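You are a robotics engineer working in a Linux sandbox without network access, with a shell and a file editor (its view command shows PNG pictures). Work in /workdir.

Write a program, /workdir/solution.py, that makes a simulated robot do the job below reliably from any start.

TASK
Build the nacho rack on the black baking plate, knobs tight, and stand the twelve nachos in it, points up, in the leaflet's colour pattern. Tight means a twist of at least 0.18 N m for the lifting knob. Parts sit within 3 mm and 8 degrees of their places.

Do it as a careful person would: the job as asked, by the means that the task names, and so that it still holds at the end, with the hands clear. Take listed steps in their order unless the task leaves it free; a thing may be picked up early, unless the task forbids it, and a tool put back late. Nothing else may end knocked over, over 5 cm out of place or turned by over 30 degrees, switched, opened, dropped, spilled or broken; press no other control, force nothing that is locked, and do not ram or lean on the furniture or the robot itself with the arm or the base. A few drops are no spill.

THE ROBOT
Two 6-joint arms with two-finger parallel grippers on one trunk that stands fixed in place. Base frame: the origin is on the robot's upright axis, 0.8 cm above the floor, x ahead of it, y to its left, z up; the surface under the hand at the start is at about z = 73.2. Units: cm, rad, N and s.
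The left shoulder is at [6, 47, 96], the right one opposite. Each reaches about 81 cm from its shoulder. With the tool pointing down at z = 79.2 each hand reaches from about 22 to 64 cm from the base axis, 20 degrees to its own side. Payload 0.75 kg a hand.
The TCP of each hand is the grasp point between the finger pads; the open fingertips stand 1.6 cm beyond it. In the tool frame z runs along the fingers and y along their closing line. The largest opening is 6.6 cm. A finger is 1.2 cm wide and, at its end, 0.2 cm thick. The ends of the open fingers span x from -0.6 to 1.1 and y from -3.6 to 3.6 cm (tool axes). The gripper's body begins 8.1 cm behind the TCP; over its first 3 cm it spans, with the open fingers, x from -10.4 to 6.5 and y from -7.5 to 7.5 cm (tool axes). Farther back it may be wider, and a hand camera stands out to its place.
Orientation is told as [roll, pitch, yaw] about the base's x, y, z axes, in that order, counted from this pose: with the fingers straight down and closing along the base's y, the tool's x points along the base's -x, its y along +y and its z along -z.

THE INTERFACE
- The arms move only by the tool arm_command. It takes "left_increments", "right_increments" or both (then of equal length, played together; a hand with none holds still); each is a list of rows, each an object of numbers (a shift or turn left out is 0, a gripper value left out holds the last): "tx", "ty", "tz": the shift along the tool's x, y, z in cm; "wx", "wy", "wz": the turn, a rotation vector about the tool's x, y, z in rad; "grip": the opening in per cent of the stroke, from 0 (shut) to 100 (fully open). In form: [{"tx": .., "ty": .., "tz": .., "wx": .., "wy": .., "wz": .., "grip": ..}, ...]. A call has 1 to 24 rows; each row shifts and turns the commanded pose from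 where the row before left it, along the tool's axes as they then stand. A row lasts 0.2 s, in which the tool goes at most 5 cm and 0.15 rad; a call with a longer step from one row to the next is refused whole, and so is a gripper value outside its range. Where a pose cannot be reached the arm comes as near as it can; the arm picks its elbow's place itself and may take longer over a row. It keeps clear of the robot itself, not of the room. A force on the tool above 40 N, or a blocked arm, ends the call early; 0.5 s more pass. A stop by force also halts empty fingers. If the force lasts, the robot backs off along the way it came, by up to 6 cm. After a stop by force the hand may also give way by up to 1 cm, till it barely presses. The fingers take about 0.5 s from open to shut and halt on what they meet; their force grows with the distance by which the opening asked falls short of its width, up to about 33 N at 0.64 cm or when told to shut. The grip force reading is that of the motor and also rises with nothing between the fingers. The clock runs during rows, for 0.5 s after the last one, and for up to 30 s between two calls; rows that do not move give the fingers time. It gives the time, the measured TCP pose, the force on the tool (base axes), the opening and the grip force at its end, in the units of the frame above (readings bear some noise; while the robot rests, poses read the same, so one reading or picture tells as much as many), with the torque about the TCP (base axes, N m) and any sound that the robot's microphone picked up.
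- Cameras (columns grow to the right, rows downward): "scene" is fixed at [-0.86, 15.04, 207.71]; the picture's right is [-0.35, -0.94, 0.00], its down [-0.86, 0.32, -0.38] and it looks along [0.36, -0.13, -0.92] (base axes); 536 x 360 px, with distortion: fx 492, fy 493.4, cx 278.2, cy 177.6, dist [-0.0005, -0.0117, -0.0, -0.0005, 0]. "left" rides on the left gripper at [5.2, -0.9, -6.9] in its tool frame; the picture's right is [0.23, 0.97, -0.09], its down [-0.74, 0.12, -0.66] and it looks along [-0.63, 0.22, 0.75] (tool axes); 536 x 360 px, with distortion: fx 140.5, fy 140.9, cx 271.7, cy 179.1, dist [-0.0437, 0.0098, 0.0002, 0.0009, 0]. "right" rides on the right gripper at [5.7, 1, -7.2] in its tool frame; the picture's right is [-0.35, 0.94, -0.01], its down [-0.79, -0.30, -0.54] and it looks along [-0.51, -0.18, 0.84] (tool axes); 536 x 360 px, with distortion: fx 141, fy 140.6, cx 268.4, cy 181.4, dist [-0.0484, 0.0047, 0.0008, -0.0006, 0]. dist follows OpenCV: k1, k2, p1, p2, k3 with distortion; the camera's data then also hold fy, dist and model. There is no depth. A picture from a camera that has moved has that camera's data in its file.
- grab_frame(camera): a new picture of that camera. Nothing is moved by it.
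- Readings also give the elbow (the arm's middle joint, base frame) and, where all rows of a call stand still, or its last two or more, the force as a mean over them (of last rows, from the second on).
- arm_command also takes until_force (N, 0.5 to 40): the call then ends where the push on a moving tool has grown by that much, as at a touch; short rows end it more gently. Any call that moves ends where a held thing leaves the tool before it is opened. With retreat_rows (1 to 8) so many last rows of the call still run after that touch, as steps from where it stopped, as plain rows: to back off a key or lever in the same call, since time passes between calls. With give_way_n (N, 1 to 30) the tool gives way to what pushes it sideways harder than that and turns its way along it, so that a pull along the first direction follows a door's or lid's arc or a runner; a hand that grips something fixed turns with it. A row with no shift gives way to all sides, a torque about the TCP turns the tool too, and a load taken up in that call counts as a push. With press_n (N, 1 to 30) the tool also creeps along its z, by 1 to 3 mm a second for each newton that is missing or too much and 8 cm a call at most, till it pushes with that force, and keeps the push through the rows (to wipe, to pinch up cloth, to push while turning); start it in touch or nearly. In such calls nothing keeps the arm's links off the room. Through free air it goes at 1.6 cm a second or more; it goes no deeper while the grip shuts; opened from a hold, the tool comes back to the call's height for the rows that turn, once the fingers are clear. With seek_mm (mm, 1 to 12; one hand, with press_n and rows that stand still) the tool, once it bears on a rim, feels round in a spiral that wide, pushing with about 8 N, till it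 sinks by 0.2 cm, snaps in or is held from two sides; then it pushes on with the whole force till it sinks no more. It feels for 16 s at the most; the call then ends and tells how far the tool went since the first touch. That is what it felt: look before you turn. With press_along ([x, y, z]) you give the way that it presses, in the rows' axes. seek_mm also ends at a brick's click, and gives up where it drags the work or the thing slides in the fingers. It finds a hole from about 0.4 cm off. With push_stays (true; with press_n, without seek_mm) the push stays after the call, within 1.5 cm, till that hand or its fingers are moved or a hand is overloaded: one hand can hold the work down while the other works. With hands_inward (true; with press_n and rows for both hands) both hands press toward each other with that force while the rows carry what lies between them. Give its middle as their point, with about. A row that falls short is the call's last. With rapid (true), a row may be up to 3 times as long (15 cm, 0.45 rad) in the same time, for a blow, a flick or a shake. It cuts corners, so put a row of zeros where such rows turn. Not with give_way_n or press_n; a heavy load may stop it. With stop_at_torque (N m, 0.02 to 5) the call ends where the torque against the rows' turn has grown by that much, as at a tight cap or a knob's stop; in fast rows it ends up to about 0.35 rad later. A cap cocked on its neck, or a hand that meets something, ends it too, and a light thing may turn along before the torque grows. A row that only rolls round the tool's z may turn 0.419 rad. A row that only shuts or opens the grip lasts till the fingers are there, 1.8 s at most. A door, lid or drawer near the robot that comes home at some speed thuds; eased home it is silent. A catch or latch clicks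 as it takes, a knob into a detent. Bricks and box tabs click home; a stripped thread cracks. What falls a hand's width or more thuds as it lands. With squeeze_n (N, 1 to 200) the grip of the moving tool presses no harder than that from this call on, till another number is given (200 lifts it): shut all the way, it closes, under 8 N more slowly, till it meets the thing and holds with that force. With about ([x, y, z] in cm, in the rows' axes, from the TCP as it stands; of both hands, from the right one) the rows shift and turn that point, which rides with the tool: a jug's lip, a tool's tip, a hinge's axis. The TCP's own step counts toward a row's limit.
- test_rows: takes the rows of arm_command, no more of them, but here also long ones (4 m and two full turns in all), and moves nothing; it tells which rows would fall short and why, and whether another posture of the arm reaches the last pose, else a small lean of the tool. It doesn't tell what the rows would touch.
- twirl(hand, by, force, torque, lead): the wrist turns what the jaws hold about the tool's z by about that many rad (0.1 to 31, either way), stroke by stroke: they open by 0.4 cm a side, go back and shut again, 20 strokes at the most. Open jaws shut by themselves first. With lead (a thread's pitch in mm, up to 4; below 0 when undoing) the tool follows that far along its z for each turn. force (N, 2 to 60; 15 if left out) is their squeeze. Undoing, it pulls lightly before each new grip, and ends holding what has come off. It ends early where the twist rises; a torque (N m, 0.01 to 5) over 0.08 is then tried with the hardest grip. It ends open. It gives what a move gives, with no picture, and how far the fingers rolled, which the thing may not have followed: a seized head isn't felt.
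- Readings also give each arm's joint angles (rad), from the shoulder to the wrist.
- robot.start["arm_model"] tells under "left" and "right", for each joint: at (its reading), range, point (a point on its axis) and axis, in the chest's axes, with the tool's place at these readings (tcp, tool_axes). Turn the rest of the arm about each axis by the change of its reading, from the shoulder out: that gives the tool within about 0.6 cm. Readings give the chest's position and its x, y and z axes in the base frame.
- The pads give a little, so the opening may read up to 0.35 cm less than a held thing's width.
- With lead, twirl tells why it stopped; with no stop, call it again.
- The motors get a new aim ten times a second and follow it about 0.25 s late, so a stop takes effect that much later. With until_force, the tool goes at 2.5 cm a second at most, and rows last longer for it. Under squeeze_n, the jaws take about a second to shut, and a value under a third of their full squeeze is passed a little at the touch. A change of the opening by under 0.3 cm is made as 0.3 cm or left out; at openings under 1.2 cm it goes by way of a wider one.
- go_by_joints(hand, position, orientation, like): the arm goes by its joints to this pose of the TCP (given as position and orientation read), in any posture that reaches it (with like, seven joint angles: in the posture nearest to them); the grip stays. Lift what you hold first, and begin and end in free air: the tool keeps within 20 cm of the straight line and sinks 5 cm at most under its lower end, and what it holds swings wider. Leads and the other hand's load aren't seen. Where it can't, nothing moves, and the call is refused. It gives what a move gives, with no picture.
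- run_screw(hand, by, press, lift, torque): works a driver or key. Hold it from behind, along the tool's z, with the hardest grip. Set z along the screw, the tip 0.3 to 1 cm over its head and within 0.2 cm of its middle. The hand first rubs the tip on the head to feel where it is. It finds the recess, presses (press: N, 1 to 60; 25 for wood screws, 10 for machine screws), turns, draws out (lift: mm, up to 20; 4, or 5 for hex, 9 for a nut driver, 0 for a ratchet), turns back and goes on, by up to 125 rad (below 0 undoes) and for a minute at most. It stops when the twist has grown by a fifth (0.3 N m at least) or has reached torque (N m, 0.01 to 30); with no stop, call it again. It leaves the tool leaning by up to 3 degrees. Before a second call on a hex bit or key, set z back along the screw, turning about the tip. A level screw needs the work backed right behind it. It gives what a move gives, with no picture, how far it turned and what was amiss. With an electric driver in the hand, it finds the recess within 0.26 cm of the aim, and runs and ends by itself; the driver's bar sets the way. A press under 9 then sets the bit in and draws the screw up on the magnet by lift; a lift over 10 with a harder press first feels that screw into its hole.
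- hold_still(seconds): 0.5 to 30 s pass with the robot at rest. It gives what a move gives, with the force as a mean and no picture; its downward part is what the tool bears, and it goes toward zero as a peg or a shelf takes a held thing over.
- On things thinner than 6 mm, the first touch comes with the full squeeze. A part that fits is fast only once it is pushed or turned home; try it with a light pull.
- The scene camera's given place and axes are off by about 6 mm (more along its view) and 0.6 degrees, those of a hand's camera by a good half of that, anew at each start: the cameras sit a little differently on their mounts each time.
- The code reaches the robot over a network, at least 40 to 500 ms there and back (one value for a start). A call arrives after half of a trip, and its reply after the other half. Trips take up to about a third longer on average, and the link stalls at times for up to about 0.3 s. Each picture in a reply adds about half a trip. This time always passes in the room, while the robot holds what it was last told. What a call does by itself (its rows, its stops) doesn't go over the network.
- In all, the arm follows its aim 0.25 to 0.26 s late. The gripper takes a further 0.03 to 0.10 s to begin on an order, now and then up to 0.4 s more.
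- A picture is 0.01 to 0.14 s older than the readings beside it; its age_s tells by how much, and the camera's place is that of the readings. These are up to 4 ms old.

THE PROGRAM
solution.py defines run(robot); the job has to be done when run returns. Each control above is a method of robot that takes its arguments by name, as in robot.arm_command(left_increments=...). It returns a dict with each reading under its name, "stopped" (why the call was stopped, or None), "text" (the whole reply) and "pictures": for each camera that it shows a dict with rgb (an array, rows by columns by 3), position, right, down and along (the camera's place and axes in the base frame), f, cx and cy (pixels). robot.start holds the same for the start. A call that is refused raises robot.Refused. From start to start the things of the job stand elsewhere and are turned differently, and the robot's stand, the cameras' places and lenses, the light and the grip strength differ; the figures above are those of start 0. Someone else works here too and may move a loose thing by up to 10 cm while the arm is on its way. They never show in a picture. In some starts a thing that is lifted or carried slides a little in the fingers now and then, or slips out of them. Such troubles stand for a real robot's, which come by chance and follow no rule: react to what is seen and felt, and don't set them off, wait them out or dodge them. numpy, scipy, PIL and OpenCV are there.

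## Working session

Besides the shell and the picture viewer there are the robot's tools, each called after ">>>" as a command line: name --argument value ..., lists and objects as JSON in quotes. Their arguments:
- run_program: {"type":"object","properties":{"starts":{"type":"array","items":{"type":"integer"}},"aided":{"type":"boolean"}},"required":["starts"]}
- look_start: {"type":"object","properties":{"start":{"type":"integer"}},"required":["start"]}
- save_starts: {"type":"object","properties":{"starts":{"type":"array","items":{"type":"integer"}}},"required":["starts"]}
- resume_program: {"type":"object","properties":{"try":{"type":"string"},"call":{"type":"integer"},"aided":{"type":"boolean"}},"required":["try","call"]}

Start 0 reads:
time_s: 0.0
left_position: [34.32, 7.84, 100.32]
left_orientation: [0.014, 0.009, -0.004]
left_ft_force: [-0.3, -0.8, -0.3]
left_moment: [0.01, 0.02, 0.02]
left_width: 6.61
left_gripper_force: 0.0
left_joint angles: [0.944, 0.461, 0.0, 1.108, -0.002, 1.59, 0.941]
left_elbow: [16.89, 31.89, 120.21]
right_position: [39.79, -25.32, 104.86]
right_orientation: [-0.01, 0.012, 0.004]
right_ft_force: [0.2, 0.9, 0.3]
right_moment: [-0.02, 0.02, 0.01]
right_width: 6.61
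right_gripper_force: 0.1
right_joint angles: [0.571, 0.154, 0.0, 1.414, -0.002, 1.59, 0.567]
right_elbow: [14.79, -41.3, 124.71]
chest position: [0.01, 0.01, 95.99]
chest axes: [[1.0, 0.0, 0.0], [0.0, 1.0, 0.0], [0.0, 0.0, 1.0]]
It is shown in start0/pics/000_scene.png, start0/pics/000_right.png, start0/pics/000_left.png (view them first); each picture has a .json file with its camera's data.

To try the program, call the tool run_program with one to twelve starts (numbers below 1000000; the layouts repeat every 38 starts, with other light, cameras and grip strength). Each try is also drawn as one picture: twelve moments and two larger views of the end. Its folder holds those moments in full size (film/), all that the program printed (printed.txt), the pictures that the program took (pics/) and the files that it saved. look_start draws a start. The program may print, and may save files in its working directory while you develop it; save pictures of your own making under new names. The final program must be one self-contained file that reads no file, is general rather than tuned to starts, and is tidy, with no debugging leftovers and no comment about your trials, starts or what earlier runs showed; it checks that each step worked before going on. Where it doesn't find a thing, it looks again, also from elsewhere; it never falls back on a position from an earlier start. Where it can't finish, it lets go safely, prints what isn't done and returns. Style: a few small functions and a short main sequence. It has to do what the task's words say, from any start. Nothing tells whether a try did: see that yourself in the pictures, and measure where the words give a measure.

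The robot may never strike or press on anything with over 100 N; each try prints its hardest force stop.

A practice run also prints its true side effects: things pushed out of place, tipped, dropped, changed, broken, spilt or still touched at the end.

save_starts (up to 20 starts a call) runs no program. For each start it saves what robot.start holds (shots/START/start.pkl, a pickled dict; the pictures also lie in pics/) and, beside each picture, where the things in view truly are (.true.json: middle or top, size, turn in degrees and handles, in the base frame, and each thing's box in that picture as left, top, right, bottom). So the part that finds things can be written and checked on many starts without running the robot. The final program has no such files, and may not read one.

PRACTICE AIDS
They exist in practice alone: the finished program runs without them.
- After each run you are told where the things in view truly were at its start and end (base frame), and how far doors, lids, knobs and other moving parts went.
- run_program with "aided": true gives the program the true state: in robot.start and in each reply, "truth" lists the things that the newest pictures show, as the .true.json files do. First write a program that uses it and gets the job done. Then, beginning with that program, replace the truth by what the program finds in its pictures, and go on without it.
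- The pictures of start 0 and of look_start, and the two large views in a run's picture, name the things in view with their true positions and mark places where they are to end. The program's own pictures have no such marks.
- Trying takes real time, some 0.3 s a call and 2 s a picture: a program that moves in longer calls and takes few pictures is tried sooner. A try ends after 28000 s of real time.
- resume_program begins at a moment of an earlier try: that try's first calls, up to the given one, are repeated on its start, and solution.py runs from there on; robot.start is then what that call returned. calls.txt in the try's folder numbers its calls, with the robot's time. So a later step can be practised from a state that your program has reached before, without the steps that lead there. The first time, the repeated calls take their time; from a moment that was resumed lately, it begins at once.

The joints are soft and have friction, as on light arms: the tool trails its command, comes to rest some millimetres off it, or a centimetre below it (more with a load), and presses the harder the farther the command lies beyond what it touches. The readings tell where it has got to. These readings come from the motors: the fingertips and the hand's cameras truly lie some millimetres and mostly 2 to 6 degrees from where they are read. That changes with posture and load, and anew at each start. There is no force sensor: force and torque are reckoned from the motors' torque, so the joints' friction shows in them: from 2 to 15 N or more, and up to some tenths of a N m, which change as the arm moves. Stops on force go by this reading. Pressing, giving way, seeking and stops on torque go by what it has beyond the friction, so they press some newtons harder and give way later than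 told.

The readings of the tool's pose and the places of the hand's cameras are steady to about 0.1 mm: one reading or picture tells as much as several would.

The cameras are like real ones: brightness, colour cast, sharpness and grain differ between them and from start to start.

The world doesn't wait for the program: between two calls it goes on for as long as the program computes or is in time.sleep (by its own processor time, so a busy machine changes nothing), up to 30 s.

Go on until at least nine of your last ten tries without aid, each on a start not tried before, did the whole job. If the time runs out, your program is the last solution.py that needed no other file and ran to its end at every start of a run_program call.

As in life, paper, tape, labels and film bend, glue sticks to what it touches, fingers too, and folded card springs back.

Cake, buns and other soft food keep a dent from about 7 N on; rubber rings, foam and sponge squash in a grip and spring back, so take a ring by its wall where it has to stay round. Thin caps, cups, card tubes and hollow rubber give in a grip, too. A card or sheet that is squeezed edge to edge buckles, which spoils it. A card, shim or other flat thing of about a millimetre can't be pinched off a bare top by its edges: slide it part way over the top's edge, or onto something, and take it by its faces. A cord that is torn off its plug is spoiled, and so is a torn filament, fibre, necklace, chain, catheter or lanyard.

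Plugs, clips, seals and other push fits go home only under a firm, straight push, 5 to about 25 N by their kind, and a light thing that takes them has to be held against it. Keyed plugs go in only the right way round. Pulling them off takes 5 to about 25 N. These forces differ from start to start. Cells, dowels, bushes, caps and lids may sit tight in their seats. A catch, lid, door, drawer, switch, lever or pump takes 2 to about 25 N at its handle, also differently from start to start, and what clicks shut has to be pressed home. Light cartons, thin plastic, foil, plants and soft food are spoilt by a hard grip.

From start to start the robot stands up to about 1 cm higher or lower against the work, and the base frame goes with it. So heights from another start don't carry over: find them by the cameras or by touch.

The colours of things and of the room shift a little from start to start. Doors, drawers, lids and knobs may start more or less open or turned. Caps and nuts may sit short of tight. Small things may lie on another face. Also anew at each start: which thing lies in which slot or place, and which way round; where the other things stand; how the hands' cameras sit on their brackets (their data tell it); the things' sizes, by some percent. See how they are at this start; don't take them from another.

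```bash
cd /workdir; ls -laR . | head -50; cat start0/pics/*.json; nproc; free -g; python3 -c "import cv2, scipy, numpy; print(cv2.__version__, scipy.__version__, numpy.__version__)"; pip list 2>/dev/null
```

```text
.:
total 16
drwxr-xr-x  4 agent agent 4096 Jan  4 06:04 .
drwxr-xr-x 22 root  root  4096 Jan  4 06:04 ..
drwxr-xr-x  2 agent agent 4096 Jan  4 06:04 pics
drwxr-xr-x  3 agent agent 4096 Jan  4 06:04 start0

./pics:
total 8
drwxr-xr-x 2 agent agent 4096 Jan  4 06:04 .
drwxr-xr-x 4 agent agent 4096 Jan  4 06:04 ..

./start0:
total 12
drwxr-xr-x 3 agent agent 4096 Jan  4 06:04 .
drwxr-xr-x 4 agent agent 4096 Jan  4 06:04 ..
drwxr-xr-x 2 agent agent 4096 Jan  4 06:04 pics

./start0/pics:
total 872
drwxr-xr-x 2 agent agent   4096 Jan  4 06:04 .
drwxr-xr-x 3 agent agent   4096 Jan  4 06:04 ..
-rw-r--r-- 1 agent agent    269 Jan  1  1970 000_left.json
-rw-r--r-- 1 agent agent 291490 Jan  1  1970 000_left.png
-rw-r--r-- 1 agent agent    277 Jan  1  1970 000_right.json
-rw-r--r-- 1 agent agent 244450 Jan  1  1970 000_right.png
-rw-r--r-- 1 agent agent    274 Jan  1  1970 000_scene.json
-rw-r--r-- 1 agent agent 328491 Jan  1  1970 000_scene.png
{"position": [29.11, 6.9, 107.19], "right": [-0.2311, 0.9667, 0.1102], "down": [0.7497, 0.1049, 0.6534], "along": [0.62, 0.2336, -0.749], "f": 140.5, "cx": 271.7, "cy": 179.1, "fy": 140.9, "dist": [-0.0437, 0.0098, 0.0002, 0.0009, 0], "model": "radial", "age_s": 0.039}{"position": [34.24, -24.13, 112.05], "right": [0.3468, 0.938, -0.0073], "down": [0.7935, -0.2892, 0.5356], "along": [0.5002, -0.1915, -0.8445], "f": 141.0, "cx": 268.4, "cy": 181.4, "fy": 140.6, "dist": [-0.0484, 0.0047, 0.0008, -0.0006, 0], "model": "radial", "age_s": 0.046}{"position": [-0.86, 15.04, 207.71], "right": [-0.3496, -0.9369, 0.0], "down": [-0.8647,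 0.3227, -0.3849], "along": [0.3606, -0.1346, -0.923], "f": 492.0, "cx": 278.2, "cy": 177.6, "fy": 493.4, "dist": [-0.0005, -0.0117, -0.0, -0.0005, 0], "model": "radial", "age_s": 0.093}2
               total        used        free      shared  buff/cache   available
Mem:               3           0           3           0           0           3
Swap:              0           0           0
4.12.0 1.16.1 2.3.5
```

View /workdir/start0/pics/000_scene.png

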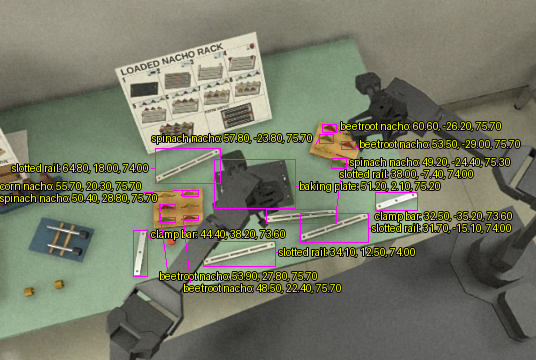

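View /workdir/start0/pics/000_right.png

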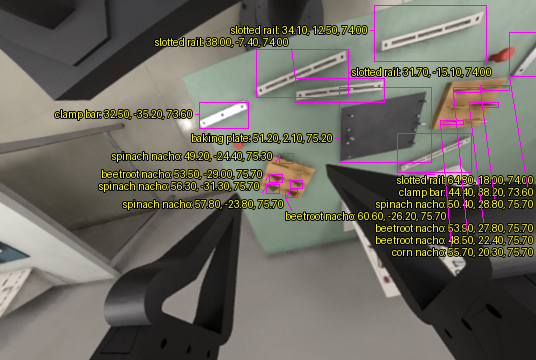

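View /workdir/start0/pics/000_left.png

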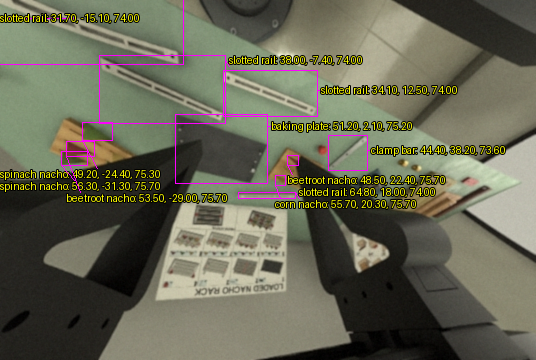

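>>> save_starts --starts '[0,1,2,3,4,5,6,7,8,9,10,11,12,13,14,15,16,17,18,19]'

```text
shots/0: start.pkl, pics/000_scene.true.json, pics/000_right.true.json, pics/000_left.true.json
shots/1: start.pkl, pics/000_scene.true.json, pics/000_right.true.json, pics/000_left.true.json
shots/2: start.pkl, pics/000_scene.true.json, pics/000_right.true.json, pics/000_left.true.json
shots/3: start.pkl, pics/000_scene.true.json, pics/000_right.true.json, pics/000_left.true.json
shots/4: start.pkl, pics/000_scene.true.json, pics/000_right.true.json, pics/000_left.true.json
shots/5: start.pkl, pics/000_scene.true.json, pics/000_right.true.json, pics/000_left.true.json
shots/6: start.pkl, pics/000_scene.true.json, pics/000_right.true.json, pics/000_left.true.json
shots/7: start.pkl, pics/000_scene.true.json, pics/000_right.true.json, pics/000_left.true.json
shots/8: start.pkl, pics/000_scene.true.json, pics/000_right.true.json, pics/000_left.true.json
shots/9: start.pkl, pics/000_scene.true.json, pics/000_right.true.json, pics/000_left.true.json
shots/10: start.pkl, pics/000_scene.true.json, pics/000_right.true.json, pics/000_left.true.json
shots/11: start.pkl, pics/000_scene.true.json, pics/000_right.true.json, pics/000_left.true.json
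shots/12: start.pkl, pics/000_scene.true.json, pics/000_right.true.json, pics/000_left.true.json
shots/13: start.pkl, pics/000_scene.true.json, pics/000_right.true.json, pics/000_left.true.json
shots/14: start.pkl, pics/000_scene.true.json, pics/000_right.true.json, pics/000_left.true.json
shots/15: start.pkl, pics/000_scene.true.json, pics/000_right.true.json, pics/000_left.true.json
shots/16: start.pkl, pics/000_scene.true.json, pics/000_right.true.json, pics/000_left.true.json
shots/17: start.pkl, pics/000_scene.true.json, pics/000_right.true.json, pics/000_left.true.json
shots/18: start.pkl, pics/000_scene.true.json, pics/000_right.true.json, pics/000_left.true.json
shots/19: start.pkl, pics/000_scene.true.json, pics/000_right.true.json, pics/000_left.true.json
```

```bash
cd /workdir; ls -laR shots/0; cat shots/0/pics/000_scene.true.json; python3 -c "
import pickle
s=pickle.load(open('shots/0/start.pkl','rb'))
for k,v in s.items():
    if k=='pictures':
        for c,p in v.items(): print(c,{a:(b if a!='rgb' else b.shape) for a,b in p.items()})
    else: print(k,':',v)
"
```

```text
shots/0:
total 1716
drwxr-xr-x  3 agent agent    4096 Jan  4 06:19 .
drwxr-xr-x 22 agent agent    4096 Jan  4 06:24 ..
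drwxr-xr-x  2 agent agent    4096 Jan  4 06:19 pics
-rw-r--r--  1 agent agent 1741599 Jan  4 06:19 start.pkl

shots/0/pics:
total 848
drwxr-xr-x 2 agent agent   4096 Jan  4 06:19 .
drwxr-xr-x 3 agent agent   4096 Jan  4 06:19 ..
-rw-r--r-- 1 agent agent    269 Jan  1  1970 000_left.json
-rw-r--r-- 1 agent agent 283345 Jan  1  1970 000_left.png
-rw-r--r-- 1 agent agent   2505 Jan  1  1970 000_left.true.json
-rw-r--r-- 1 agent agent    277 Jan  1  1970 000_right.json
-rw-r--r-- 1 agent agent 222187 Jan  1  1970 000_right.png
-rw-r--r-- 1 agent agent   2646 Jan  1  1970 000_right.true.json
-rw-r--r-- 1 agent agent    274 Jan  1  1970 000_scene.json
-rw-r--r-- 1 agent agent 322197 Jan  1  1970 000_scene.png
-rw-r--r-- 1 agent agent   2630 Jan  1  1970 000_scene.true.json
{"time_s": 0.0, "things": [{"name": "baking plate", "centre": [51.2, 2.1, 75.2], "size": [21.4, 14.5, 4.0], "yaw": -100.0, "tilt": 0, "foot_top_z": [73.2, 77.2], "box": [214, 159, 295, 208]}, {"name": "slotted rail", "centre": [34.1, 12.5, 74.0], "size": [20.1, 1.7, 1.5], "yaw": -96.0, "tilt": 0, "foot_top_z": [73.2, 74.7], "box": [203, 241, 275, 266]}, {"name": "slotted rail", "centre": [31.7, -15.1, 74.0], "size": [20.1, 1.7, 1.5], "yaw": -92.0, "tilt": 0, "foot_top_z": [73.2, 74.7], "box": [300, 213, 368, 242]}, {"name": "slotted rail", "centre": [64.8, 18.0, 74.0], "size": [20.1, 1.7, 1.5], "yaw": -84.0, "tilt": 0, "foot_top_z": [73.2, 74.7], "box": [155, 148, 220, 183]}, {"name": "slotted rail", "centre": [38.0, -7.4, 74.0], "size": [20.1, 1.7, 1.5], "yaw": -105.0, "tilt": 0, "foot_top_z": [73.2, 74.7], "box": [266, 209, 336, 223]}, {"name": "clamp bar", "centre": [44.4, 38.2, 73.6], "size": [1.7, 12.7, 0.7], "yaw": -114.0, "tilt": 0, "foot_top_z": [73.2, 74.0], "box": [133, 230, 147, 276]}, {"name": "clamp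 bar", "centre": [32.5, -35.2, 73.6], "size": [1.7, 12.7, 0.7], "yaw": -2.0, "tilt": 0, "foot_top_z": [73.2, 74.0], "box": [375, 192, 417, 210]}, {"name": "spinach nacho", "centre": [50.4, 28.8, 75.7], "size": [4.7, 4.1, 0.2], "yaw": 74.0, "tilt": 90, "foot_top_z": [73.7, 77.8], "box": [159, 217, 175, 222]}, {"name": "spinach nacho", "centre": [49.2, -24.4, 75.3], "size": [4.7, 4.1, 0.2], "yaw": 41.0, "tilt": 90, "foot_top_z": [73.2, 77.4], "box": [331, 158, 346, 168]}, {"name": "spinach nacho", "centre": [56.3, -31.3, 75.7], "size": [4.7, 4.1, 0.2], "yaw": 50.0, "tilt": 90, "foot_top_z": [73.7, 77.8]}, {"name": "spinach nacho", "centre": [57.8, -23.8, 75.7], "size": [4.7, 4.1, 0.2], "yaw": 50.0, "tilt": 90, "foot_top_z": [73.7, 77.8], "box": [319, 134, 333, 143]}, {"name": "beetroot nacho", "centre": [53.5, -29.0, 75.7], "size": [4.7, 4.1, 0.2], "yaw": 50.0, "tilt": 90, "foot_top_z": [73.7, 77.8], "box": [341, 141, 355, 149]}, {"name": "beetroot nacho", "centre": [60.6, -26.2, 75.7], "size": [4.7, 4.1, 0.2], "yaw": -130.0, "tilt": 90, "foot_top_z": [73.7, 77.8], "box": [322, 124, 336, 132]}, {"name": "beetroot nacho", "centre": [53.9, 27.8, 75.7], "size": [4.7, 4.1, 0.2], "yaw": 75.0, "tilt": 90, "foot_top_z": [73.7, 77.8], "box": [159, 204, 175, 209]}, {"name": "beetroot nacho", "centre": [48.5, 22.4, 75.7], "size": [4.7, 4.1, 0.2], "yaw": 74.0, "tilt": 90, "foot_top_z": [73.7, 77.8], "box": [183, 215, 198, 220]}, {"name": "corn nacho", "centre": [55.7, 20.3, 75.7], "size": [4.7, 4.1, 0.2], "yaw": -106.0, "tilt": 90, "foot_top_z": [73.7, 77.8], "box": [182, 190, 198, 196]}]}stopped : None
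text : time_s: 0.0
left_position: [34.32, 7.84, 100.32]
left_orientation: [0.014, 0.009, -0.004]
left_ft_force: [-0.3, -0.8, -0.3]
left_moment: [0.01, 0.02, 0.02]
left_width: 6.61
left_gripper_force: 0.0
left_joint angles: [0.944, 0.461, 0.0, 1.108, -0.002, 1.59, 0.941]
left_elbow: [16.89, 31.89, 120.21]
right_position: [39.79, -25.32, 104.86]
right_orientation: [-0.01, 0.012, 0.004]
right_ft_force: [0.2, 0.9, 0.3]
right_moment: [-0.02, 0.02, 0.01]
right_width: 6.61
right_gripper_force: 0.1
right_joint angles: [0.571, 0.154, 0.0, 1.414, -0.002, 1.59, 0.567]
right_elbow: [14.79, -41.3, 124.71]
chest position: [0.01, 0.01, 95.99]
chest axes: [[1.0, 0.0, 0.0], [0.0, 1.0, 0.0], [0.0, 0.0, 1.0]]
time_s : 0.0
left_position : [34.32, 7.84, 100.32]
left_orientation : [0.014, 0.009, -0.004]
left_ft_force : [-0.3, -0.8, -0.3]
left_moment : [0.01, 0.02, 0.02]
left_width : 6.61
left_gripper_force : 0.0
left_joint angles : [0.944, 0.461, 0.0, 1.108, -0.002, 1.59, 0.941]
left_elbow : [16.89, 31.89, 120.21]
right_position : [39.79, -25.32, 104.86]
right_orientation : [-0.01, 0.012, 0.004]
right_ft_force : [0.2, 0.9, 0.3]
right_moment : [-0.02, 0.02, 0.01]
right_width : 6.61
right_gripper_force : 0.1
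right_joint angles : [0.571, 0.154, 0.0, 1.414, -0.002, 1.59, 0.567]
right_elbow : [14.79, -41.3, 124.71]
chest position : [0.01, 0.01, 95.99]
chest axes : [[1.0, 0.0, 0.0], [0.0, 1.0, 0.0], [0.0, 0.0, 1.0]]
scene {'position': array([ -0.86,  15.04, 207.71]), 'right': array([-0.3496, -0.9369,  0.    ]), 'down': array([-0.8647,  0.3227, -0.3849]), 'along': array([ 0.3606, -0.1346, -0.923 ]), 'f': 492.0, 'cx': 278.2, 'cy': 177.6, 'fy': 493.4, 'dist': array([-0.0005, -0.0117, -0.    , -0.0005,  0.    ]), 'model': 'radial', 'age_s': 0.093, 'rgb': (360, 536, 3)}
right {'position': array([ 34.24, -24.13, 112.05]), 'right': array([ 0.3468,  0.938 , -0.0073]), 'down': array([ 0.7935, -0.2892,  0.5356]), 'along': array([ 0.5002, -0.1915, -0.8445]), 'f': 141.0, 'cx': 268.4, 'cy': 181.4, 'fy': 140.6, 'dist': array([-0.0484,  0.0047,  0.0008, -0.0006,  0.    ]), 'model': 'radial', 'age_s': 0.046, 'rgb': (360, 536, 3)}
left {'position': array([ 29.11,   6.9 , 107.19]), 'right': array([-0.2311,  0.9667,  0.1102]), 'down': array([0.7497, 0.1049, 0.6534]), 'along': array([ 0.62  ,  0.2336, -0.749 ]), 'f': 140.5, 'cx': 271.7, 'cy': 179.1, 'fy': 140.9, 'dist': array([-0.0437,  0.0098,  0.0002,  0.0009,  0.    ]), 'model': 'radial', 'age_s': 0.039, 'rgb': (360, 536, 3)}
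arm_model : {'left': {'at': [0.9451, 0.46129, 0.0, 1.10741, -0.00087, 1.59017, 0.94073], 'range': [[-3.05433, 3.05433], [-1.81514, 1.22173], [0.0, 0.0], [0.03491, 3.10669], [-3.05433, 3.05433], [-1.8326, 2.19911], [-3.05433, 3.05433]], 'point': [[6.0, 47.0, -4.8], [6.0, 47.0, 0.0], [6.0, 47.0, 0.0], [16.94, 31.86, 24.21], [28.66, 15.65, 24.26], [34.51, 7.54, 24.28], [34.42, 7.69, 13.81]], 'axis': [[0.0, 0.0, -1.0], [0.8105, 0.5857, 0.0], [0.0, 0.0, 0.0], [0.8105, 0.5857, 0.0], [-0.5857, 0.8105, -0.0021], [0.8105, 0.5857, 0.0009], [0.0094, -0.0145, 0.9999]], 'slides': [False, False, False, False, False, False, False], 'tcp': [34.33, 7.83, 4.31], 'tool_axes': [[-1.0, 0.0035, 0.0087], [0.0036, 0.9999, 0.0145], [-0.0086, 0.0145, -0.9999]]}, 'right': {'at': [0.57142, 0.15341, 0.0, 1.41424, -0.00105, 1.59034, 0.56793], 'range': [[-3.05433, 3.05433], [-1.81514, 1.22173], [0.0, 0.0], [0.03491, 3.10669], [-3.05433, 3.05433], [-1.8326, 2.19911], [-3.05433, 3.05433]], 'point': [[6.0, -47.0, -4.81], [6.0, -47.0, 0.0], [6.0, -47.0, 0.0], [14.81, -41.34, 28.74], [31.63, -30.52, 28.8], [40.04, -25.12, 28.83], [39.9, -25.22, 18.36]], 'axis': [[0.0, 0.0, 1.0], [-0.5408, 0.8412, 0.0], [0.0, 0.0, 0.0], [-0.5408, 0.8412, 0.0], [0.8412, 0.5408, 0.0032], [-0.5408, 0.8412, -0.0011], [-0.0132, -0.0097, -0.9999]], 'slides': [False, False, False, False, False, False, False], 'tcp': [39.78, -25.31, 8.86], 'tool_axes': [[-0.9999, -0.0026, 0.0124], [-0.0028, 0.9999, -0.0097], [-0.0124, -0.0097, -0.9999]]}}
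```

>>> save_starts --starts '[20,21,22,23,24,25,26,27,28,29,30,31,32,33,34,35,36,37]'

```text
shots/20: start.pkl, pics/000_scene.true.json, pics/000_right.true.json, pics/000_left.true.json
shots/21: start.pkl, pics/000_scene.true.json, pics/000_right.true.json, pics/000_left.true.json
shots/22: start.pkl, pics/000_scene.true.json, pics/000_right.true.json, pics/000_left.true.json
shots/23: start.pkl, pics/000_scene.true.json, pics/000_right.true.json, pics/000_left.true.json
shots/24: start.pkl, pics/000_scene.true.json, pics/000_right.true.json, pics/000_left.true.json
shots/25: start.pkl, pics/000_scene.true.json, pics/000_right.true.json, pics/000_left.true.json
shots/26: start.pkl, pics/000_scene.true.json, pics/000_right.true.json, pics/000_left.true.json
shots/27: start.pkl, pics/000_scene.true.json, pics/000_right.true.json, pics/000_left.true.json
shots/28: start.pkl, pics/000_scene.true.json, pics/000_right.true.json, pics/000_left.true.json
shots/29: start.pkl, pics/000_scene.true.json, pics/000_right.true.json, pics/000_left.true.json
shots/30: start.pkl, pics/000_scene.true.json, pics/000_right.true.json, pics/000_left.true.json
shots/31: start.pkl, pics/000_scene.true.json, pics/000_right.true.json, pics/000_left.true.json
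shots/32: start.pkl, pics/000_scene.true.json, pics/000_right.true.json, pics/000_left.true.json
shots/33: start.pkl, pics/000_scene.true.json, pics/000_right.true.json, pics/000_left.true.json
shots/34: start.pkl, pics/000_scene.true.json, pics/000_right.true.json, pics/000_left.true.json
shots/35: start.pkl, pics/000_scene.true.json, pics/000_right.true.json, pics/000_left.true.json
shots/36: start.pkl, pics/000_scene.true.json, pics/000_right.true.json, pics/000_left.true.json
shots/37: start.pkl, pics/000_scene.true.json, pics/000_right.true.json, pics/000_left.true.json
```

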